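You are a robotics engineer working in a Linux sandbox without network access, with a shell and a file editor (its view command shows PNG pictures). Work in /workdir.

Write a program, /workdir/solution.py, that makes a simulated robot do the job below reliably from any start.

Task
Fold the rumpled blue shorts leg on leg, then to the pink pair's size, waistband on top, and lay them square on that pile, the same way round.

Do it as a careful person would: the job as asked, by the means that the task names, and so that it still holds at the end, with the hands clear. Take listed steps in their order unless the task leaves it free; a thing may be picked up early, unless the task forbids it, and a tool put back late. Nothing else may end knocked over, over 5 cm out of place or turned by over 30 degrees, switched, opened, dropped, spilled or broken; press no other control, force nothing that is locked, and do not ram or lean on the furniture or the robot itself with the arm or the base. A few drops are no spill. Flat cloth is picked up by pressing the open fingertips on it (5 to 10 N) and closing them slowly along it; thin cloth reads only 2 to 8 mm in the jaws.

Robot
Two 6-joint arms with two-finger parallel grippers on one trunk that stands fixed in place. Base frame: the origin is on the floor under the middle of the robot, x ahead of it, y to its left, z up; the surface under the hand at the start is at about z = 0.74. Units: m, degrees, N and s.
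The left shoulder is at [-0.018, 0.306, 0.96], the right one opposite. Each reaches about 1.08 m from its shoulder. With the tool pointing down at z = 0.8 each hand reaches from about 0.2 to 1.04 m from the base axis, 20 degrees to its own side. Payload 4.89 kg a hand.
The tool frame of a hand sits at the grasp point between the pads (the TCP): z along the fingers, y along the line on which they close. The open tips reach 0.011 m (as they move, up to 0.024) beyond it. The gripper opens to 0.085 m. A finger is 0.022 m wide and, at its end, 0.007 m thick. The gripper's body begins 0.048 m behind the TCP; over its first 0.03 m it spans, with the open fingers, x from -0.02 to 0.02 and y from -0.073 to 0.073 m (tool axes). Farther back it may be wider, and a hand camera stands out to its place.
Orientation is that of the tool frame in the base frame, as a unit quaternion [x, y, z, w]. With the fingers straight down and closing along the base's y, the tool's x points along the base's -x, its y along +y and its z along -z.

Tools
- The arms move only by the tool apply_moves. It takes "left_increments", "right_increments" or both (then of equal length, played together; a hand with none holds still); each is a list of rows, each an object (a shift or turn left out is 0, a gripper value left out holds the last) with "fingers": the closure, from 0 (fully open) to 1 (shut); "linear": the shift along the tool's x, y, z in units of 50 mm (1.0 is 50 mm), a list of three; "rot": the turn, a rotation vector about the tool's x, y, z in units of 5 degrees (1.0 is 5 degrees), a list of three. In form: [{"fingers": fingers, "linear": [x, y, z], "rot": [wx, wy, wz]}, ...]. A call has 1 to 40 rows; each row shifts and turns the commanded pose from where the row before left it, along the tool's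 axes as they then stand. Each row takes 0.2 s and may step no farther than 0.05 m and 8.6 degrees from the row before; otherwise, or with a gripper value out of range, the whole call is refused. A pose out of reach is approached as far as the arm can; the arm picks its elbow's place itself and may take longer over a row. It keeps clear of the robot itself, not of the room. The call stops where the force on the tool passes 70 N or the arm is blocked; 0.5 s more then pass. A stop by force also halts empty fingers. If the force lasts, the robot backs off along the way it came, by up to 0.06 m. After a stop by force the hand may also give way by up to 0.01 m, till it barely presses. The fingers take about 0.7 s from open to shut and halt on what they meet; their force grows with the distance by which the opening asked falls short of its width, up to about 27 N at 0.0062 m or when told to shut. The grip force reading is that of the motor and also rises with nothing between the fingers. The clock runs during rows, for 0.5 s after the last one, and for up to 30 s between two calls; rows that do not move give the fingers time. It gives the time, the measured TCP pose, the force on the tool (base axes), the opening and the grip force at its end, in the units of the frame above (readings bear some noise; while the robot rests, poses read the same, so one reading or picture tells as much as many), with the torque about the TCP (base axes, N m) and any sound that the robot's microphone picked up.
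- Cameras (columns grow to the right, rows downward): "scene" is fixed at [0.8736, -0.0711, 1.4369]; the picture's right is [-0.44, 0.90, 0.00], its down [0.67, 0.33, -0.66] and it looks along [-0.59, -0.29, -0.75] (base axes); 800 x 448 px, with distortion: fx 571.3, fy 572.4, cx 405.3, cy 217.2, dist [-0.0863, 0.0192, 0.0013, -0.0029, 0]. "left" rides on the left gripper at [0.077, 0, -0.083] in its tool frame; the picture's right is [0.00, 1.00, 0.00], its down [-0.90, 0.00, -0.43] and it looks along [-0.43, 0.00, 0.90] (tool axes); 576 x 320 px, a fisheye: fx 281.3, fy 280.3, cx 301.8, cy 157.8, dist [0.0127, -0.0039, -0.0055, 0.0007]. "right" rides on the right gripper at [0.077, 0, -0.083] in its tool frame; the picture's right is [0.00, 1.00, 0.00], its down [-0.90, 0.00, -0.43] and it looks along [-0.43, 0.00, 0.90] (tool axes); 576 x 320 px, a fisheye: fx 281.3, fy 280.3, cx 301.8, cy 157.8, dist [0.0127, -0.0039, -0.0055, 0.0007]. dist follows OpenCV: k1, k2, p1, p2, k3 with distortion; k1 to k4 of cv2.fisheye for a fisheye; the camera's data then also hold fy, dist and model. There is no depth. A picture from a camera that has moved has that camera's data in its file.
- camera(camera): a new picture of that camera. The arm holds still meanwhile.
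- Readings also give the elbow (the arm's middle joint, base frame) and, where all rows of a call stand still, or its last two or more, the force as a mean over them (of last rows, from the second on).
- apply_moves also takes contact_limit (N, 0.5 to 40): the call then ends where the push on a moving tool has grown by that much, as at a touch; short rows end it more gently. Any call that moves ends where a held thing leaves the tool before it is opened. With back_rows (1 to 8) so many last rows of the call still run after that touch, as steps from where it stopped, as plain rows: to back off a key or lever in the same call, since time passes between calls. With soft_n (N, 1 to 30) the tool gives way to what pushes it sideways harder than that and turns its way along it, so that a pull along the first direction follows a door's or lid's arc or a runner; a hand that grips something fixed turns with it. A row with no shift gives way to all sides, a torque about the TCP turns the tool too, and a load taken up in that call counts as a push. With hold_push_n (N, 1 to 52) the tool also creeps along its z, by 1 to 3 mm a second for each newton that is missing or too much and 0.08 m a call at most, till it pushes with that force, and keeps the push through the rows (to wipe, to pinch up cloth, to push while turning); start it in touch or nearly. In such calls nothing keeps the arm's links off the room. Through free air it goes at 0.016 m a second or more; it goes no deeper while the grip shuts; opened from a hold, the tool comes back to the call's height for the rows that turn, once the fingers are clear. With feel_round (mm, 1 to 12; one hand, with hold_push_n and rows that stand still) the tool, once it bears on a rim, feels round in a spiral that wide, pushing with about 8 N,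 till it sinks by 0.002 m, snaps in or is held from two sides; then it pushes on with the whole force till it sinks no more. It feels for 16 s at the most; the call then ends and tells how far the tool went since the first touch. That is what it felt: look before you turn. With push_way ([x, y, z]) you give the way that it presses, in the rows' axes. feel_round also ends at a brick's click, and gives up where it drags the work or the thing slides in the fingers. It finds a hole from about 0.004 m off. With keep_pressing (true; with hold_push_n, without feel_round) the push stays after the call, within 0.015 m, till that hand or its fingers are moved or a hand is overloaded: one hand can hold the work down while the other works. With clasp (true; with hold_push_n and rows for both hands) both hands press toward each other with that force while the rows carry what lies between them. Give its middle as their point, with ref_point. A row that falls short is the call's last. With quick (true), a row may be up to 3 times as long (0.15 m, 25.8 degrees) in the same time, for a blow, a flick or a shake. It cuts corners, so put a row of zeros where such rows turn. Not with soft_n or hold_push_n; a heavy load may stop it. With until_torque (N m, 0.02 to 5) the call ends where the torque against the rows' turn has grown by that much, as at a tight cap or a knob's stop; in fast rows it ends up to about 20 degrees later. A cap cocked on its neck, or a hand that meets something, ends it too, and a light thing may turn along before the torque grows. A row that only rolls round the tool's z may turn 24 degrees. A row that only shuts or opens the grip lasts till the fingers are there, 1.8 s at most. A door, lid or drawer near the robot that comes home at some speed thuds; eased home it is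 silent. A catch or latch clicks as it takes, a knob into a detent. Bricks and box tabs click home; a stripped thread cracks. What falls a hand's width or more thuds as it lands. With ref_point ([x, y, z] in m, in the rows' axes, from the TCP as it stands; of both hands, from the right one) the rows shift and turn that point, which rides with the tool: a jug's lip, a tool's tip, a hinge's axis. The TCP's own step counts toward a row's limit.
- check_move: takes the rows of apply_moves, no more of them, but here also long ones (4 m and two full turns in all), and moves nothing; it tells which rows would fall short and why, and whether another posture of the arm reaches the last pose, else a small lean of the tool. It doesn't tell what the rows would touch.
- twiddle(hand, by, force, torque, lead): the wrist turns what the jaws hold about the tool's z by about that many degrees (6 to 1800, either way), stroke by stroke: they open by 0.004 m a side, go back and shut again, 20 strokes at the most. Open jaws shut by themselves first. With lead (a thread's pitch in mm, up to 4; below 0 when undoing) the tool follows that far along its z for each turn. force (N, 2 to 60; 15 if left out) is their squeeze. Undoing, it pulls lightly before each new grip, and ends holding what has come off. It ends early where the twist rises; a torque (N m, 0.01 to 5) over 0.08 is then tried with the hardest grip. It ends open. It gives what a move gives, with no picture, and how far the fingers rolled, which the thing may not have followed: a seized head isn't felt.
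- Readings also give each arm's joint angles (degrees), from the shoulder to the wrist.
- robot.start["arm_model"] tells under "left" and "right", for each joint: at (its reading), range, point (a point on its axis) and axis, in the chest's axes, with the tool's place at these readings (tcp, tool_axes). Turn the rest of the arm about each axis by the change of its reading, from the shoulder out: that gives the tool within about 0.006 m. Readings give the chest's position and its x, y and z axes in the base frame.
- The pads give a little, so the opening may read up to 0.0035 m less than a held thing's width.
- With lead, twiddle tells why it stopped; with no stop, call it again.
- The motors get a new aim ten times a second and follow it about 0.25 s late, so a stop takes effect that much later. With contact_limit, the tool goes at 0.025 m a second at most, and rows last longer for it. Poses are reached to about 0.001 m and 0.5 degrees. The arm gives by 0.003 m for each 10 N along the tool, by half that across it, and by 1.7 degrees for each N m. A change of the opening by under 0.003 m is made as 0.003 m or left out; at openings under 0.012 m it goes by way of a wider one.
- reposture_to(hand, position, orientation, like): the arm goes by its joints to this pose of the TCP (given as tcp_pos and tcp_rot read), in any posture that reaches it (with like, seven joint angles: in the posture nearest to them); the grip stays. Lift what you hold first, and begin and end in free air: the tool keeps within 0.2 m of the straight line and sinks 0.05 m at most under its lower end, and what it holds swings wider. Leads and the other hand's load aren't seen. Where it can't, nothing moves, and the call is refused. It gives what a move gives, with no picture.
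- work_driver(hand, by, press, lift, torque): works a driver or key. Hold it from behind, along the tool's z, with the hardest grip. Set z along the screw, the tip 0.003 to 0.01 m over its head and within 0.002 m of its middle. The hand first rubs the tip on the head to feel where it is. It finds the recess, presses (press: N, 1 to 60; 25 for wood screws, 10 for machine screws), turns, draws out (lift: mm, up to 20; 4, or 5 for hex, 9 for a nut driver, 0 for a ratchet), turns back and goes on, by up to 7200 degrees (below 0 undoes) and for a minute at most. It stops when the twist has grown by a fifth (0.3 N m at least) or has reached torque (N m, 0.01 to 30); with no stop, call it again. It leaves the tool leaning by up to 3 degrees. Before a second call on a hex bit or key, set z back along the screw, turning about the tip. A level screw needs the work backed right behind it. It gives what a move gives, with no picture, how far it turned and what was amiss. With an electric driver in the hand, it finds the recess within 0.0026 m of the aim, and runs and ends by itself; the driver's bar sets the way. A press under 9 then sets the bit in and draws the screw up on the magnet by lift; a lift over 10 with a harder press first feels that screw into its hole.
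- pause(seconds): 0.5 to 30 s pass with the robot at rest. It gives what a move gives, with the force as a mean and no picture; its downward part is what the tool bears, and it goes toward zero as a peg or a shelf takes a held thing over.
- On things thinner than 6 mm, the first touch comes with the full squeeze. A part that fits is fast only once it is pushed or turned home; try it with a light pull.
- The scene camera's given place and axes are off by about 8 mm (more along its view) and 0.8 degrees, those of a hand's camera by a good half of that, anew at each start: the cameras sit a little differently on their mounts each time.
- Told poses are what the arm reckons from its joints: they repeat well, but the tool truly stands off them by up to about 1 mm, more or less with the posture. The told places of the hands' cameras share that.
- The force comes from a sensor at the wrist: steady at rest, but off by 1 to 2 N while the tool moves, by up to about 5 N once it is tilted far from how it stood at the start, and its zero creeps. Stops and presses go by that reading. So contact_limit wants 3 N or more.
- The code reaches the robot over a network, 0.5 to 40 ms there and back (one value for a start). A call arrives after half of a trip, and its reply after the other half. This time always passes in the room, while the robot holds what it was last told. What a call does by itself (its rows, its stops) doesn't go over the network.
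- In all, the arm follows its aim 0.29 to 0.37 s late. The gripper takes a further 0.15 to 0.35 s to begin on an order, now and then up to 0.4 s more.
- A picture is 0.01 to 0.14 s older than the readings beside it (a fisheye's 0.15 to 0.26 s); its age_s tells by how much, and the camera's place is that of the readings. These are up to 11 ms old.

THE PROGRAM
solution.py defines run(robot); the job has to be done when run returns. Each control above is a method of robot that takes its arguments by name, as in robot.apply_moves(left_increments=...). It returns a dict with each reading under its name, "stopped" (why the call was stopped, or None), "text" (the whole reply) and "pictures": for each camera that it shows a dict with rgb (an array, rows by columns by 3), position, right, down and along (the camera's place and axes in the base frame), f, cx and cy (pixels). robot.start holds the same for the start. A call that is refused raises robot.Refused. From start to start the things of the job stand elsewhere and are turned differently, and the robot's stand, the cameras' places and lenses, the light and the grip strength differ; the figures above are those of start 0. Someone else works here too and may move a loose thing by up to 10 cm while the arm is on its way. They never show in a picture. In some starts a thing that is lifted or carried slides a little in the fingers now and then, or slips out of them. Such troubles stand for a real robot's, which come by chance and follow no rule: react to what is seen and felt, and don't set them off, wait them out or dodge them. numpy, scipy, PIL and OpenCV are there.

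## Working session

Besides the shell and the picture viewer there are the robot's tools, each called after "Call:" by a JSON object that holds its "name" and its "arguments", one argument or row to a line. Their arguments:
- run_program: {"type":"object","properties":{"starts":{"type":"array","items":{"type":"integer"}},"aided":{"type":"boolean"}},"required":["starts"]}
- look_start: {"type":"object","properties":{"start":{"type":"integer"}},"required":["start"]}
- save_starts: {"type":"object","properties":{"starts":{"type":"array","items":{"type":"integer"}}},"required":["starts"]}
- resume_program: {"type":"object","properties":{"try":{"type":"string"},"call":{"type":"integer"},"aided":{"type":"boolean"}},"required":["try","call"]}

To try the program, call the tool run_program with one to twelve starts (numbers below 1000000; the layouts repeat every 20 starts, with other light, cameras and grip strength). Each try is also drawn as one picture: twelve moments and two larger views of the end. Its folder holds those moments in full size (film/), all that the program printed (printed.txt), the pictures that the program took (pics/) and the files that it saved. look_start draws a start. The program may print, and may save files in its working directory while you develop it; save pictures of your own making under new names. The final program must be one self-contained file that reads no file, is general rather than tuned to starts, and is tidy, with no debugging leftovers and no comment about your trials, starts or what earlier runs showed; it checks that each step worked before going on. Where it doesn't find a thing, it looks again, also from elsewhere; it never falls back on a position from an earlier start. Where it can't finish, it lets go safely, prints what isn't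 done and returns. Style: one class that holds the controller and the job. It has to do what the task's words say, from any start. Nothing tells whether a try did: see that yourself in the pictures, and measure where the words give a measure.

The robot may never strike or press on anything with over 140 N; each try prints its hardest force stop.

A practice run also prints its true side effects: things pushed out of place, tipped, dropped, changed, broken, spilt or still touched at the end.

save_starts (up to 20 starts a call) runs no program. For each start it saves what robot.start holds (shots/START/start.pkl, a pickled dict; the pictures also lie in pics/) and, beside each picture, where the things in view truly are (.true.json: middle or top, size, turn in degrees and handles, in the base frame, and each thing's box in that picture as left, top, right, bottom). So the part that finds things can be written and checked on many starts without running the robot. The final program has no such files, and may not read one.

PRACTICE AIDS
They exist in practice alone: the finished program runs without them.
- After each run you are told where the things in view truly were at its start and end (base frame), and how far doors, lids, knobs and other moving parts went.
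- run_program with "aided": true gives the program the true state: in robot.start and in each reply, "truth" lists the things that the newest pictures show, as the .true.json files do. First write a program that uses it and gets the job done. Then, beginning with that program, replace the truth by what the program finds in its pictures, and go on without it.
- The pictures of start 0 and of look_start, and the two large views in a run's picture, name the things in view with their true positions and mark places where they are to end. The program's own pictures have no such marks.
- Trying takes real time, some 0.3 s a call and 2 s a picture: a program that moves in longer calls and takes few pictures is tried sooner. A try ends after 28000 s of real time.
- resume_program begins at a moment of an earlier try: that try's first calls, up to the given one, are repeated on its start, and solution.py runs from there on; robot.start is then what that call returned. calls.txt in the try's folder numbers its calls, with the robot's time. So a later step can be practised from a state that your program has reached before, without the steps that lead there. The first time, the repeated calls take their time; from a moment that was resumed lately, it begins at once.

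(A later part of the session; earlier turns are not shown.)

View /workdir/dev/m1.png

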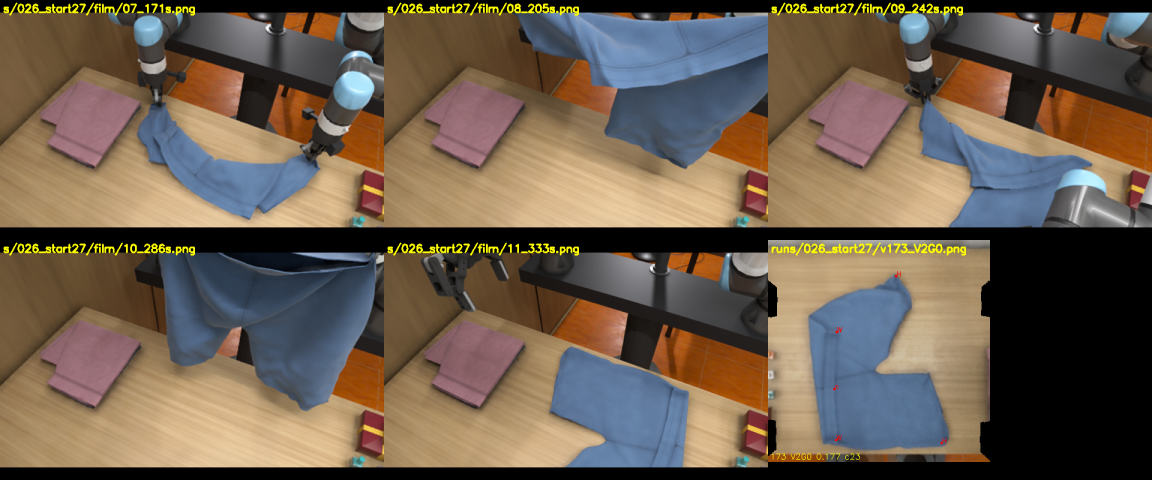

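```bash
cd /workdir && wc -l dev/main.py && sed -n 1,420p dev/main.py
```

```text
687 dev/main.py
"""Folds the blue shorts leg on leg, then to the pink pair's size, and lays them on that pile.

A pose is [x, y, z, yaw, lean_x, lean_y]: the place of the shut fingertips, the tool's turn about
the vertical, and how far the fingers swing from straight down toward the base's x and y (degrees).
"""
from itertools import combinations, permutations, product
from types import SimpleNamespace

import cv2
import numpy as np
from scipy import ndimage, optimize
from scipy.spatial.transform import Rotation as Rot

HANDS = ("left", "right")
SIDE = {"left": 1.0, "right": -1.0}
TABLE = 0.74
PILE = 0.032
JAW = 0.085
TIP = 0.023
CAMERA = np.array([0.077, 0.0, -0.083 - TIP])
STRETCHED = 0.80
GIRTH = np.array([0.085, 0.085, 0.08, 0.08, 0.08, 0.07, 0.04])
CELL = 0.002
GRID = np.stack(np.meshgrid(np.arange(0.1, 1.3, CELL), np.arange(-1.1, 1.1, CELL), indexing="ij"), -1)


def unit(v):
    return np.asarray(v, float) / (np.linalg.norm(v) + 1e-12)


def distance(a, b):
    return np.linalg.norm(np.subtract(a, b), axis=-1)


def heading(v):
    return float(np.degrees(np.arctan2(v[1], v[0])))


def toward(angle):
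    return np.array([np.cos(np.radians(angle)), np.sin(np.radians(angle))])


def left_of(v):
    return np.array([-v[1], v[0]])


def wrap(angle, period=360.0):
    return (angle + period / 2) % period - period / 2


# ---------------------------------------------------------------- the arms

def pose_at(xy, height, yaw, lean=(0.0, 0.0)):
    return np.array([xy[0], xy[1], TABLE + height, yaw, lean[0], lean[1]])


def axes(pose):
    swing = Rot.from_rotvec([pose[5], -pose[4], 0.0], degrees=True)
    return (swing * Rot.from_rotvec([0.0, 0.0, pose[3]], degrees=True)).as_matrix() * [-1, 1, -1]


def shortening(opening):
    """How far the fingertips draw back as the jaws open."""
    return TIP + 0.0332 - np.sqrt(0.0572 ** 2 - (opening / 2 - 0.006) ** 2)


def shoulder(hand):
    return np.array([0.06, 0.42 * SIDE[hand], 0.96])


def pan(hand, wrist):
    """The heading of the arm's plane when its wrist is there."""
    d = wrist[:2] - shoulder(hand)[:2]
    return heading(d) + SIDE[hand] * np.degrees(np.arcsin(min(0.134 / np.linalg.norm(d), 1.0)))


def skeleton(hand, pose):
    """Both sides of the elbow, the three wrist joints, the gripper's body and its camera."""
    R = axes(pose)
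    wrist = pose[:3] - (0.242 + TIP) * R[:, 2]
    out = np.append(toward(pan(hand, wrist)), 0.0)
    across = np.append(left_of(out), 0.0)
    offset = 0.134 * SIDE[hand] * across
    knuckle = wrist - 0.1 * unit(np.cross(R[:, 2], across))
    arm = knuckle + offset - shoulder(hand)
    length = np.linalg.norm(arm)
    rise = np.arctan2(arm[2], arm @ out) + np.arccos(min((0.425 ** 2 + length ** 2 - 0.392 ** 2) / (0.85 * length), 1.0))
    elbow = shoulder(hand) + 0.425 * (np.cos(rise) * out + [0, 0, np.sin(rise)])
    return np.array([elbow - offset, elbow, knuckle + offset, knuckle, wrist,
                     pose[:3] - 0.09 * R[:, 2], pose[:3] + R @ CAMERA])


def trespass(poses, room):
    """By how much the poses overstep the arms' reach, the walls, the table and each other (m)."""
    over, beads = [], []
    for hand, pose in poses.items():
        bones = skeleton(hand, pose)
        over += [distance(bones[2], shoulder(hand)) - STRETCHED,
                 0.3 - distance(bones[4, :2], shoulder(hand)[:2]),
                 max(np.max(bones[:, 0] + GIRTH), pose[0] + 0.04) - room.back,
                 room.side - min(np.min(bones[:, 1] - GIRTH), pose[1] - 0.03),
                 min(pose[2], TABLE + 0.1) + 0.045 - bones[6, 2]]
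        chain = np.column_stack([bones, 0.88 * GIRTH])
        beads.append(np.linspace(chain[:-1], chain[1:], 6).reshape(-1, 4))
    if len(beads) == 2:
        a, b = beads[0][:, None], beads[1]
        over.append(np.max(a[..., 3] + b[:, 3] - distance(a[..., :3], b[:, :3])))
    return np.maximum(over, 0.0)


def leaned(poses, room):
    """The poses with the fingers leaned by as little as makes them workable."""
    def with_lean(extra):
        return {h: p + [0, 0, 0, 0, *e] for (h, p), e in zip(poses.items(), extra.reshape(-1, 2))}

    def cost(extra):
        return np.append(extra, 2000 * trespass(with_lean(extra), room))

    if not trespass(poses, room).any():
        return poses
    return with_lean(optimize.least_squares(cost, np.ones(2 * len(poses)), bounds=(-55, 55), ftol=1e-3, max_nfev=30).x)


def workable(poses, room):
    """The leaned poses, drawn in toward easy reach together where leaning is not enough."""
    for _ in range(30):
        result = leaned(poses, room)
        over = trespass(result, room).max()
        if over < 0.006:
            break
        inward = unit([0.55, 0.0] - np.mean([p[:2] for p in poses.values()], 0)) * [1.0, 0.3]
        poses = {h: p + [*unit(inward) * max(over, 0.01), 0, 0, 0, 0] for h, p in poses.items()}
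    return result


# ---------------------------------------------------------------- the pictures

def project(pic, points):
    """Pixels of base-frame points in a hand camera's fisheye picture, and their angle off its axis."""
    x, y, z = np.moveaxis((points - pic.position) @ pic.axes, -1, 0)
    r = np.hypot(x, y) + 1e-12
    angle = np.arctan2(r, z)
    bent = angle * np.polyval([*pic.dist[3::-1], 1.0], angle ** 2) / r
    return np.stack([pic.f * x * bent + pic.cx, pic.fy * y * bent + pic.cy], -1).astype(np.float32), angle


def past_fingers(pic, pose):
    """The pixels that the open fingers of the camera's own hand leave free."""
    mask = np.ones(pic.rgb.shape[:2], np.uint8)
    parts = (((-0.016, 0.016), (0.037, 0.057), (-0.053, -0.008)), ((-0.02, 0.022), (0.034, 0.072), (-0.073, -0.045)))
    for side, part in product((-1, 1), parts):
        box = np.array(list(product(*part))) * [1, side, 1]
        cv2.fillConvexPoly(mask, cv2.convexHull(project(pic, pose[:3] + box @ axes(pose).T)[0].astype(np.int32)), 0)
    return mask


def top_view(pictures, height):
    """The pictures merged into a map of the level plane that high over the table."""
    plane = np.dstack([GRID, np.full(GRID.shape[:2], TABLE + height)])
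    total, weights = np.zeros(plane.shape), np.zeros(plane.shape[:2])
    for pic in pictures:
        pixels, angle = project(pic, plane)
        weight = cv2.remap(pic.free, pixels, None, cv2.INTER_NEAREST) * (angle < 0.98) / distance(plane, pic.position) ** 16
        total += cv2.remap(pic.rgb, pixels, None, cv2.INTER_LINEAR, borderMode=cv2.BORDER_REPLICATE) * weight[..., None]
        weights += weight
    rgb = total / np.maximum(weights, 1e-9)[..., None]
    r, g, b = np.log(cv2.GaussianBlur(rgb, (0, 0), 0.8) + 5).transpose(2, 0, 1)
    cold, magenta = b - r, r + b - 2 * g
    return SimpleNamespace(rgb=rgb, seen=weights > 0, cold=cold, magenta=magenta, blue=cold > 0.14,
                           pink=(magenta > 0.15) & (cold > -0.62) & (cold < 0.05))


def trued(pic, error):
    """The picture with its camera's turn, shift and focal length corrected."""
    return SimpleNamespace(**{**vars(pic), "axes": pic.axes @ Rot.from_rotvec(error[:3]).as_matrix(),
                              "position": pic.position + pic.axes @ error[3:6],
                              "f": pic.f * (1 + error[6]), "fy": pic.fy * (1 + error[6])})


def matches(first, second):
    """Where the same details lie on the maps of two pictures."""
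    views = [top_view([pic], 0.01) for pic in (first, second)]
    grey = [v.rgb[..., 0] / (cv2.GaussianBlur(v.rgb[..., 0], (0, 0), 6) + 10) for v in views]
    grey = [np.clip(250 * g - 110, 0, 255).astype(np.uint8) for g in grey]
    shared = ndimage.minimum_filter(views[0].seen & views[1].seen, 41).astype(np.uint8)
    spots = cv2.goodFeaturesToTrack(grey[0], 80, 0.02, 8, mask=shared, blockSize=9)
    if spots is None:
        return np.zeros((2, 0, 3))
    moved, found, _ = cv2.calcOpticalFlowPyrLK(*grey, spots, None, winSize=(25, 25), maxLevel=1)
    return [np.insert(GRID[0, 0] + CELL * p[found == 1][:, ::-1], 2, TABLE + 0.01, 1) for p in (spots, moved)]


def camera_error(pictures):
    """The correction under which pictures taken at one place, with the hand turned, agree best."""
    pairs = [(pair, matches(*pair)) for pair in combinations(pictures, 2)]

    def corrected(pic, points, error):
        x, y, z = ((points - pic.position) @ pic.axes).T
        pic, off = trued(pic, error), np.hypot(x, y) + 1e-9
        rays = np.column_stack([x, y, off / np.tan(np.arctan2(off, z) / (1 + error[6]))]) @ pic.axes.T
        return (pic.position + rays * (points[:, 2:] - pic.position[2]) / rays[:, 2:])[:, :2]

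    def misfit(error):
        apart = np.vstack([corrected(a, here, error) - corrected(b, there, error) for (a, b), (here, there) in pairs])
        return np.append(np.arcsinh(apart / 0.0007), error / np.repeat([0.008, 0.004, 0.012], [3, 3, 1]))

    return optimize.least_squares(misfit, np.zeros(7), x_scale=0.005).x


def patch(mask, least=0.012):
    """The largest patch in a mask of the map, or None if it is smaller than `least` (m^2)."""
    labels, _ = ndimage.label(ndimage.binary_opening(mask, np.ones((3, 3))))
    sizes = np.bincount(labels.ravel(), minlength=2)[1:] * CELL ** 2
    if sizes.max() < least:
        return None
    mask = ndimage.binary_fill_holes(labels == 1 + sizes.argmax())
    contour = cv2.findContours(mask.astype(np.uint8), cv2.RETR_EXTERNAL, cv2.CHAIN_APPROX_NONE)[0][0][:, 0]
    points = GRID[mask]
    return SimpleNamespace(mask=mask, points=points, centre=points.mean(0), area=len(points) * CELL ** 2,
                           outline=GRID[contour[:, 1], contour[:, 0]])


def creased(view, shape):
    """The area of the shadows that creases cast on the cloth (cm^2)."""
    grey = cv2.GaussianBlur(np.log(view.rgb.sum(2) + 15), (0, 0), 1.5)
    return np.sum((ndimage.grey_closing(grey, 11) - grey > 0.09) & ndimage.minimum_filter(shape.mask, 11)) * (100 * CELL) ** 2


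def extreme(shape, direction):
    return shape.outline[np.argmax(shape.outline @ direction)]


def inward(shape, point):
    return unit(shape.points[distance(shape.points, point) < 0.045].mean(0) - point)


def corners(shape):
    """The outline's outward corners, each with its angle."""
    angles = np.array([np.sum(distance(shape.points, p) < 0.04) for p in shape.outline[::2]]) * CELL ** 2 * 360 / (np.pi * 0.04 ** 2)
    angles += np.linspace(0, 0.01, len(angles))
    sharp = (angles == ndimage.minimum_filter1d(angles, 21, mode="wrap")) & (angles < 150)
    return list(zip(shape.outline[::2][sharp], angles[sharp]))


def notches(shape):
    """The deepest point of each bay in the outline, with the bay's depth and width."""
    hull = np.sort(cv2.convexHull(shape.outline.astype(np.float32), returnPoints=False).ravel())
    for a, b in zip(hull, np.append(hull[1:], hull[0] + len(shape.outline))):
        bay = np.take(shape.outline, range(a, b + 1), 0, mode="wrap")
        depth = np.abs((bay - bay[0]) @ left_of(unit(bay[-1] - bay[0])))
        if depth.max() > 0.03:
            yield bay[depth > depth.max() - 0.004].mean(0), depth.max()


def find_waistband(shape):
    """The waistband's ends and the crotch, if the shorts lie spread with these in their outline."""
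    best = None
    for ((a, angle_a), (b, angle_b)), (crotch, depth) in product(combinations(corners(shape), 2), notches(shape)):
        middle, across = (a + b) / 2, unit(a - b)
        down = left_of(across) * np.sign(left_of(across) @ (crotch - middle))
        edge = np.linspace(a, b, 12)
        flaws = [(distance(a, b) - 0.36) / 0.06, ((crotch - middle) @ down - 0.29) / 0.06, (crotch - middle) @ across / 0.08,
                 distance(edge[:, None], shape.outline).min(1).max() / 0.035, max(angle_a, angle_b) / 140, 0.13 / shape.area]
        if np.abs(flaws).max() < 1 and (best is None or np.linalg.norm(flaws) < best.flaw):
            best = SimpleNamespace(ends=(a, b), middle=middle, down=down, crotch=crotch, depth=depth, flaw=np.linalg.norm(flaws))
    return best


def lies_flat(shape, waist):
    """Whether both legs lie out straight beside each other."""
    down = unit(waist.crotch - waist.middle)
    probes = [waist.crotch + down * along + left_of(down) * side * out
              for side in (-1, 1) for along, out in ((0.135, 0.1), (0.125, 0.18), (0.0, 0.215))]
    return shape.area > 0.19 and all(distance(shape.points, p).min() < 0.004 for p in probes)


def find_strip(shape):
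    """The corners of the shorts, if they lie smoothly leg on leg."""
    down = np.linalg.eigh(np.cov(shape.points.T))[1][:, 1]
    down *= -np.sign(np.sum(((shape.points - shape.centre) @ down) ** 3))
    out = left_of(down)
    waist_in, waist_out, hem_in, hem_out = (extreme(shape, a * down + b * out) for a, b in ((-1, -0.9), (-1, 0.7), (1, -0.8), (1, 0.8)))
    flaws = [(distance(waist_in, waist_out) - 0.18) / 0.035, (distance(hem_in, hem_out) - 0.235) / 0.045,
             (distance(waist_in, hem_in) - 0.47) / 0.04, (distance(waist_out, hem_out) - 0.465) / 0.05, (shape.area - 0.113) / 0.014]
    return SimpleNamespace(waist_in=waist_in, waist_out=waist_out, hem_in=hem_in, hem_out=hem_out, down=down, out=out,
                           flaws=np.array(flaws))


def find_pile(shape):
    """The pink pair's middle and size, the way from its fold to its waistband, and that to its open side."""
    centre, size, angle = cv2.minAreaRect(shape.outline.astype(np.float32))
    out = toward(angle if size[0] > size[1] else angle + 90)
    empty = centre - shape.centre
    return SimpleNamespace(centre=np.array(centre), size=np.sort(size), out=out * np.sign(out @ empty),
                           up=left_of(out) * np.sign(left_of(out) @ empty))


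def find_room(view, shorts, pink):
    """The table's near edge, the walls behind it and beside the pile, and where other things begin on its left."""
    xs, ys = GRID[:, 0, 0], GRID[0, :, 1]
    bare = view.seen & ~ndimage.maximum_filter(shorts.mask | pink.mask, 13)
    colour = np.ma.median(np.ma.array(view.cold, mask=~bare | (np.abs(ys - shorts.centre[1]) > 0.3)), 1)
    step = np.abs(np.roll(colour, 6) - np.roll(colour, -6)).filled(1.0)
    edges = xs[(step > 0.13) & (step == ndimage.maximum_filter1d(step, 21))]
    near = np.max(edges[edges < shorts.centre[0] - 0.1], initial=xs[0])
    back = np.min(edges[edges > shorts.centre[0] + 0.1], initial=xs[-1])
    rows = (xs > near + 0.03) & (xs < back - 0.03)
    things = bare & ((np.abs(view.cold - np.ma.median(colour[rows])) > 0.3) | (view.magenta > 0.08))
    things = ndimage.binary_opening(things, np.ones((5, 5)))[rows].any(0)
    left = np.min(ys[things & (ys > shorts.points[:, 1].max())], initial=shorts.centre[1] + 0.5)
    return SimpleNamespace(near=near, back=back - 0.01, left=left, side=pink.points[:, 1].min() - 0.025)


# ---------------------------------------------------------------- the robot and its job

class Setback(Exception):
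    """A step went wrong; the hands let go and the job goes on from what is then seen."""


class ShortsFolder:
    def __init__(self, robot):
        self.robot = robot
        self.state = robot.start
        self.errors = {h: np.zeros(7) for h in HANDS}
        self.room = SimpleNamespace(back=np.inf, side=-np.inf)
        self.pile = None
        self.let_go = []
        self.misses = 0

    # Moving

    def pose(self, hand):
        R = Rot.from_quat(self.state[hand + "_tcp_rot"]).as_matrix()
        tip = self.state[hand + "_tcp_pos"] + TIP * R[:, 2]
        _, _, z, w = Rot.from_matrix(R * [-1, 1, -1]).as_quat()
        arm = pan(hand, tip - 0.265 * R[:, 2])
        lean = unit(R[:2, 2]) * np.degrees(np.arccos(min(-R[2, 2], 1.0)))
        return np.array([*tip, arm + wrap(2 * heading((w, z)) - arm), *lean])

    def send(self, rows, **options):
        self.state = self.robot.apply_moves(**{h + "_increments": r for h, r in rows.items()}, **options)
        if self.state["stopped"]:
            raise Setback(self.state["stopped"])

    def follow(self, path, speed, opening=None):
        """Takes the hands in straight lines through a list of {hand: pose}."""
        step, turn = 0.2 * speed, 15.0 if speed > 0.22 else 7.0
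        at = {h: self.pose(h) for h in path[0]}
        rows = {h: [] for h in at}
        for goal in path:
            count = int(max(max(distance(goal[h][:3], at[h][:3]) / step, distance(goal[h][3:], at[h][3:]) / turn) for h in at)) + 1
            for h in at:
                line = np.linspace(at[h], goal[h], count + 1)
                for a, b in zip(line, line[1:]):
                    A, B = axes(a), axes(b)
                    shift = b[:3] - a[:3] - TIP * (B[:, 2] - A[:, 2])
                    rows[h].append({"linear": (A.T @ shift / 0.05).tolist(),
                                    "rot": (Rot.from_matrix(A.T @ B).as_rotvec(degrees=True) / 5).tolist(),
                                    **({} if opening is None else {"fingers": 1 - opening / JAW})})
            at = goal
        for i in range(0, max(map(len, rows.values())), 40):
            self.send({h: r[i:i + 40] for h, r in rows.items()}, quick=speed > 0.22)
        if any(distance(self.pose(h)[:3], at[h][:3]) > 0.025 for h in at):
            raise Setback("a hand fell short of its goal")

    def move(self, path, speed=0.4, opening=None):
        """Follows the path, with the fingers leaned as reach, the walls and the other arm demand."""
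        at = {h: self.pose(h) for h in path[0]}
        steps, stride = [], 0.2 * speed * max(int(0.62 / speed), 1)
        for goal in path:
            count = int(max(distance(goal[h][:3], at[h][:3]) for h in at) / stride) + 1
            steps += [workable({h: at[h] + (goal[h] - at[h]) * (i + 1) / count for h in at}, self.room) for i in range(count)]
            at = goal
        self.follow(steps, speed, opening)

    def lifted(self, hands, by):
        return {h: self.pose(h) + [0, 0, by, 0, 0, 0] for h in hands}

    # Looking

    def look(self, places, yaws, height=0.54, roll=0.0):
        """Pictures from straight above the places, {hand: xy}."""
        goals = {}
        for h, xy in places.items():
            goals[h] = pose_at(xy, height, yaws[h], [roll, 0] - 15 * toward(yaws[h]))
            goals[h][:3] -= axes(goals[h]) @ CAMERA
        self.move([goals], opening=JAW)
        self.state = self.robot.pause(seconds=0.5)
        pictures = []
        for h in places:
            pic = SimpleNamespace(**self.robot.camera(camera=h)["pictures"][h])
            pic.axes = np.column_stack([pic.right, pic.down, pic.along])
            pic.free = past_fingers(pic, self.pose(h))
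            pictures.append(trued(pic, self.errors[h]))
        return pictures

    def look_around(self, xy, yaw=90.0, roll=0.0):
        return self.look({h: np.add(xy, [0, 0.18 * SIDE[h]]) for h in HANDS}, {h: yaw * SIDE[h] for h in HANDS}, roll=roll)

    def get_bearings(self):
        """Finds the shorts and the pile, trues the hand cameras and measures the free part of the table."""
        for place in ((0.52, 0.05), (0.7, 0.05), (0.52, 0.3)):
            view = top_view(self.look_around(place, 0.0), 0.02)
            shorts, pink = patch(view.blue), patch(view.pink)
            if shorts and pink:
                break
        else:
            raise Setback("the blue shorts and the pink pair are not both in sight")
        self.room.side = pink.points[:, 1].min() - 0.025
        looks = [self.look_around(shorts.centre, *turn) for turn in ((0, 0), (90, 18), (90, -10))]
        pictures = []
        for h, own in zip(HANDS, zip(*looks)):
            self.errors[h] = camera_error(own)
            pictures += [trued(pic, self.errors[h]) for pic in own]
        pink = self.see_pile(pink.centre)
        view = top_view(pictures, 0.0)
        self.room = find_room(view, patch(view.blue) or shorts, pink)
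        self.home = self.pile.centre
        self.middle = np.array([(self.room.near + self.room.back) / 2, (self.room.left + pink.points[:, 1].max()) / 2])
```

```bash
cd /workdir && sed -n 420,1000p dev/main.py
```

```text
    def see_pile(self, about):
        view = top_view(self.look({"right": about + [0, 0.07]}, {"right": 0.0}, 0.5), PILE - 0.004)
        pink = patch(view.pink)
        self.pile = find_pile(pink)
        return pink

    def survey(self):
        view = top_view(self.look_around(self.middle - [0.05, 0]), 0.008)
        shorts = patch(view.blue)
        shorts.creases = creased(view, shorts)
        return shorts

    # Holding cloth

    def surface(self, xy):
        offset = xy - self.pile.centre
        return PILE if np.all(np.abs([offset @ self.pile.up, offset @ self.pile.out]) < self.pile.size / 2 + 0.01) else 0.0

    def plan_pinches(self, grips, turn, free=0.0):
        """The best poses for {hand: (xy, heading of the jaws)} from which the hands can turn on by `turn`, and their cost."""
        choices = []
        for h, (xy, jaws) in grips.items():
            options = []
            for flip, off, pitch in product((-90, 90), np.arange(-free, free + 1, 30.0), range(-32, 33, 8)):
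                yaw = pan(h, xy) + wrap(jaws + flip + off - pan(h, xy))
                height = self.surface(xy) + 0.003 + 0.011 * abs(np.sin(np.radians(pitch)))
                pose = pose_at(xy, height, yaw, pitch * toward(yaw))
                twist = max(abs(yaw - pan(h, xy)), abs(yaw + turn + 25))
                options.append((abs(pitch) + 0.4 * abs(off) + 0.02 * twist + 10 * max(twist - 135, 0) + 1e4 * trespass({h: pose}, self.room).max(), pose))
            choices.append(sorted(options, key=lambda option: option[0])[:14])
        plans = [(dict(zip(grips, poses)), sum(costs)) for costs, poses in (zip(*pair) for pair in product(*choices))]
        return min(((poses, cost + 1e4 * trespass(poses, self.room).max()) for poses, cost in plans), key=lambda plan: plan[1])

    def pinch(self, poses, opening):
        """Presses the open fingertips on the cloth, closes them along it and lifts it a little."""
        def tips(height):
            return {h: p + [*(shortening(opening) * axes(p)[:, 2] + [0, 0, height]), 0, 0, 0] for h, p in poses.items()}

        self.move([tips(0.1)], opening=opening)
        self.follow([tips(0.03), tips(0.01), tips(0.003), tips(0.0)], 0.2)
        for _ in range(3):
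            light = [h for h in poses if self.state[h + "_ft_force"][2] < 3.5]
            if light:
                self.send({h: [{}] * 4 for h in light}, hold_push_n=7)
        widths = [*np.linspace(opening, 0.014, int(opening / 0.008)), 0.0]
        closing = [{"fingers": 1 - b / JAW, "linear": [0, 0, (shortening(b) - shortening(a)) / 0.05]} for a, b in zip(widths, widths[1:])]
        self.send({h: closing + [{}] * 5 + [{"linear": (axes(p)[2] * rise / 0.05).tolist()} for rise in (0.002, 0.002, 0.004, 0.004, 0.008)]
                   for h, p in poses.items()})
        self.tighten(poses)

    def tighten(self, hands):
        """Shuts weak grips anew and checks that there is cloth in them."""
        for _ in range(2):
            weak = [h for h in hands if self.state[h + "_grip_force"] < 12]
            if weak:
                self.send({h: [{"fingers": 1 - (self.state[h + "_grip_width"] + 0.003) / JAW}, {"fingers": 1.0}] for h in weak})
        if not all(map(self.holds, hands)):
            self.misses += 1
            raise Setback("a hand has no cloth in it")
        self.misses = 0

    def holds(self, hand):
        return 0.0008 < self.state[hand + "_grip_width"] < 0.03

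    def carry(self, path, speed=0.18):
        self.move(path, speed)
        if not all(map(self.holds, path[0])):
            raise Setback("the cloth slipped out of a hand")

    def release(self, hands, opening=0.045):
        """Lets go, after easing any stretch that would make the cloth spring."""
        if len(hands) == 2 and self.tension() > 1.5:
            now = {h: self.pose(h) for h in hands}
            ease = unit(now["left"][:3] - now["right"][:3]) * min(0.0005 * self.tension(), 0.008)
            self.follow([{h: now[h] - [*SIDE[h] * ease, 0, 0, 0] for h in hands}], 0.1)
        self.send({h: [{"fingers": 1 - opening / JAW}] for h in hands})
        self.let_go = [self.pose(h)[:2] for h in hands]
        self.move([self.lifted(hands, 0.1)], 0.2)

    def hold(self):
        """What both hands hold, as (middle x, y, height, heading from right to left, span), and a function from such figures to poses."""
        now = {h: self.pose(h) for h in HANDS}
        line, middle = now["left"][:2] - now["right"][:2], (now["left"] + now["right"]) / 2

        def poses(x, y, height, angle, span, tilt=0.0):
            half = span / 2 * toward(tilt)
            return {h: pose_at((x, y) + SIDE[h] * half[0] * toward(angle), height - SIDE[h] * half[1],
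                               now[h][3] + wrap(angle - heading(line))) for h in HANDS}

        return np.array([*middle[:2], middle[2] - TABLE, 90 + wrap(heading(line) - 90), np.linalg.norm(line)]), poses

    def tension(self):
        line = unit(self.pose("left")[:3] - self.pose("right")[:3])
        return np.subtract(self.state["right_ft_force"], self.state["left_ft_force"]) @ line / 2

    # The steps of the job

    def trail(self, hand):
        """Lets the shorts hang free from one hand and draws them out along the table."""
        start = self.pose(hand)
        first, last = (self.middle + [-0.1, SIDE[hand] * y] for y in (-0.18, 0.26))
        self.carry([{hand: pose_at(start[:2], max(start[2] - TABLE, 0.35), start[3])}, {hand: pose_at(first, 0.64, start[3])}], 0.22)
        self.carry([{hand: pose_at(first + 0.1 * (last - first), 0.52, start[3])}, {hand: pose_at(last, 0.04, start[3])}])
        self.release([hand])
        self.let_go = []

    def shake_out(self, shorts, point):
        way = inward(shorts, point)
        plans = [self.plan_pinches({h: (point + 0.022 * way, heading(way) + 90)}, 0.0, 60) for h in HANDS]
        poses, _ = min(plans, key=lambda plan: plan[1])
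        hand, = poses
        self.stand_aside(*set(HANDS) - {hand})
        self.pinch(poses, 0.04)
        self.trail(hand)

    def stand_aside(self, hand):
        y = max(self.middle[1] + 0.45, 0.3) if hand == "left" else self.middle[1] - 0.42
        self.move([{hand: pose_at((0.45, y), 0.4, 0.0)}], opening=JAW)

    def plan_pair(self, grips, free):
        """Shares two grips out between the hands."""
        plans = []
        for left, right in permutations(grips):
            turn = wrap(90 - heading(left[0] - right[0]))
            if abs(turn) < 125:
                poses, cost = self.plan_pinches({"left": left, "right": right}, turn, free)
                plans.append((poses, cost + 0.3 * abs(turn)))
        return min(plans, key=lambda plan: plan[1])

    def spread(self, pinches, widest, slack, sweep, speed=0.42):
        """Lifts the shorts in both hands, stretches them and lays them out toward the robot."""
        self.pinch(pinches, 0.04)
        start, poses = self.hold()
        y = self.middle[1] - (0.05 if slack else 0.015)
        hang = np.array([max(self.room.near + 0.15, 0.46), y, 0.53, 90, start[4] - 0.005])
        self.carry([poses(*start + (hang - start) * [t, t, rise, t, 1]) for t, rise in ((0.05, 0.2), (0.25, 0.45), (0.5, 0.7), (0.75, 0.9), (1, 1))], 0.22)
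        while hang[4] < widest and self.tension() < 2.2:
            hang[4] += 0.025 if slack and self.tension() < 1.0 else 0.007
            self.carry([poses(*hang)])
        span = min(hang[4] - slack - 0.0008 * self.tension(), 0.6)
        near = max(self.room.near + 0.05, 0.32)
        far = min(workable(poses(near + 0.54, y, 0.5, 90, span), self.room)["left"][0], 1.0)
        self.carry([poses(far + (near - far) * t, y, height, 90, span - max(span - 0.52, 0) * t * t) for t, height in sweep], speed)
        self.release(HANDS)

    def corner_grip(self, shorts, point, angle):
        """A sharp corner is pinched from both its edges, a blunt one across its edge; each miss moves the grip inward."""
        way = inward(shorts, point)
        if (angle < 115) == (self.misses % 2 == 0):
            return point + (0.022 + 0.006 * self.misses) * way, heading(way) + 90
        return point + (0.016 + 0.006 * self.misses) * way, heading(way)

    def open_out(self, shorts):
        """Spreads the shorts by two far-apart corners other than the pair last held."""
        def merit(pair):
            (a, angle_a), (b, angle_b) = pair
            again = len(self.let_go) == 2 and all(distance(self.let_go, p).min() < 0.12 for p in (a, b))
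            return distance(a, b) - 0.002 * (max(angle_a, 95) + max(angle_b, 95)) - again

        for pair in sorted(combinations(corners(shorts), 2), key=merit, reverse=True)[:5]:
            poses, cost = self.plan_pair([self.corner_grip(shorts, *corner) for corner in pair], 60)
            if trespass(poses, self.room).max() < 0.008:
                return self.spread(poses, 0.66, 0.015, ((0, 0.49), (0.5, 0.25), (1, 0.012)))
        self.shake_out(shorts, min(corners(shorts), key=lambda corner: corner[1])[0])

    def lay_flat(self, waist, grip=0, sweep=((0, 0.49), (1, 0.012)), speed=0.42):
        grips = []
        for end in waist.ends:
            along = unit(waist.middle - end)
            grips.append([(end + 0.022 * along + 0.012 * waist.down, heading(waist.down)),
                          (end + 0.016 * along + 0.016 * waist.down, heading(waist.down - along)),
                          (end + 0.010 * along + 0.016 * waist.down, heading(along))][grip])
        self.spread(self.plan_pair(grips, 30)[0], 0.365, 0.0, sweep, speed)

    def fold_legs(self, waist, tilt=28.0, steep=28.0):
        """Lifts the shorts by their centre line, so that the legs fall together, and lays them on their side."""
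        down = unit(waist.crotch - waist.middle)
        grips = {"left": (waist.crotch - 0.016 * down, heading(down) + 90), "right": (waist.middle + 0.02 * down, heading(down) + 90)}
        self.pinch(self.plan_pinches(grips, 70 - heading(down))[0], 0.045)
        start, poses = self.hold()
        span, way = start[4], toward(-20)
        drop, depth = span * toward(tilt)[1], toward(tilt) @ [0.3, 0.43] + 0.03
        waist_end = np.array([min(self.room.back - 0.12, 0.93), self.home[1] + 0.33])
        end = waist_end + span / 2 * toward(tilt)[0] * toward(70)
        top = np.array([*end - way * depth, depth + 0.01 - drop / 2, 70, span])
        self.carry([poses(*start + (top - start) * [t, t, rise, turn, 1], slope)
                    for t, rise, turn, slope in ((0, 0.25, 0, tilt), (0, 0.55, 0.1, (tilt + steep) / 2), (0.1, 0.95, 0.3, steep), (0.5, 1, 0.65, steep), (1, 1, 1, tilt))])
        low = poses(*end - way * drop, 0.01 + drop / 2, 70, span, tilt)
        self.carry([poses(*top + [*way * 0.12, -0.12, 0, 0], tilt), low, {**low, "right": low["right"] + [*way * drop, -drop, 0, 0, 0]}], 0.16)
        self.release(HANDS)

    def lay_path(self, centre, span):
        """Holds along which the hanging, folded shorts are laid on a pile there."""
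        fold = centre - 0.107 * self.pile.up
        return [(*fold + ahead * self.pile.up, PILE + height, heading(-self.pile.out), span)
                for ahead, height in ((0.285, 0.295), (0.27, 0.255), (0.14, 0.125), (0.0, 0.015))]

    def room_needed(self, span):
        """How far the pile has to come out along the table for both hands to work over it."""
        for shift in np.arange(0.0, 0.25, 0.02):
            fits = True
            for (x, y, height, angle, _), most in zip(self.lay_path(self.pile.centre + [0, shift], span), (45, 45, 35, 25)):
                poses = leaned({h: pose_at((x, y) + SIDE[h] * span / 2 * toward(angle), height, -90) for h in HANDS}, self.room)
                fits &= trespass(poses, self.room).max() < 0.005 and all(np.linalg.norm(p[4:]) < most for p in poses.values())
            if fits:
                break
        return shift

    def draw_pile(self, by):
        """Slides the pile to the left under the right hand's fingertips."""
        spot = self.pile.centre + [-0.005, 0.045]
        self.move([{"right": pose_at(spot, PILE + 0.08, -90)}], opening=JAW)
        self.follow([{"right": pose_at(spot, PILE - shortening(JAW), -90)}], 0.1)
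        self.send({"right": [{}] * 5}, hold_push_n=16)
        count = int(by / 0.014) + 1
        self.send({"right": [{"linear": (axes(self.pose("right"))[1] * (by + 0.008) / count / 0.05).tolist()}] * count}, hold_push_n=16)
        self.move([self.lifted(["right"], 0.1)], 0.2)

    def push_pile_home(self):
        """Pushes the pile back to its place by its side."""
        def tips(centre, gap, height):
            return {"right": pose_at(centre + [-0.009, self.pile.size[1] / 2 + gap], height, -90, (0, -25))}

        self.move([tips(self.pile.centre, 0.045, 0.12)], opening=JAW)
        self.follow([tips(self.pile.centre, 0.045, 0.001)], 0.15)
        self.follow([tips(self.home, 0.011, 0.001)], 0.06)
        self.follow([tips(self.home, 0.05, 0.01), tips(self.home, 0.06, 0.15)], 0.2)
        self.pile.centre = self.home

    def fold_grips(self, shorts, strip):
        def edge_point(origin, length, side):
            points = shorts.outline[((shorts.outline - shorts.centre) @ strip.out * side > 0) & (np.abs(distance(shorts.outline, origin) - length) < 0.012)]
            return points.mean(0)

        inner, outer = edge_point(strip.waist_in, 0.268, -1), edge_point(strip.waist_out, 0.285, 1)
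        line = unit(outer - inner)
        return {"left": (inner + 0.035 * line, heading(line) + 90), "right": (outer - 0.03 * line, heading(line) + 90)}

    def fold_onto_pile(self, shorts, strip):
        """Lifts the shorts across the hips, so that they fold to size, and lays them on the pile, waistband on top."""
        grips = self.fold_grips(shorts, strip)
        line = grips["left"][0] - grips["right"][0]
        self.see_pile(self.pile.centre)
        shift = self.room_needed(np.linalg.norm(line) + 0.012)
        if shift:
            self.draw_pile(shift)
            self.see_pile(self.pile.centre + [0, shift])
        self.pinch(self.plan_pinches(grips, wrap(heading(-self.pile.out) - heading(line)))[0], 0.065)
        start, poses = self.hold()
        top, *rest = self.lay_path(self.pile.centre, start[4] + 0.012)
        self.carry([poses(*start + (top - start) * [t, t, rise, turn, rise])
                    for t, rise, turn in ((0, 0.4, 0), (0, 0.85, 0), (0.05, 1, 0.3), (0.3, 1, 0.6), (0.7, 1, 0.9), (1, 1, 1))], 0.16)
        self.carry([poses(*hold) for hold in rest], 0.12)
        self.release(HANDS, 0.05)
        self.stand_aside("left")
        if shift:
            self.push_pile_home()

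    def recover(self):
        holding = [h for h in HANDS if self.holds(h)]
        self.move([self.lifted(HANDS, 0.05)], 0.2)
        if len(holding) == 1 and self.pose(holding[0])[2] > TABLE + 0.15:
            self.stand_aside(*set(HANDS) - set(holding))
            self.trail(*holding)
        else:
            self.release(HANDS)
        self.let_go = []
```

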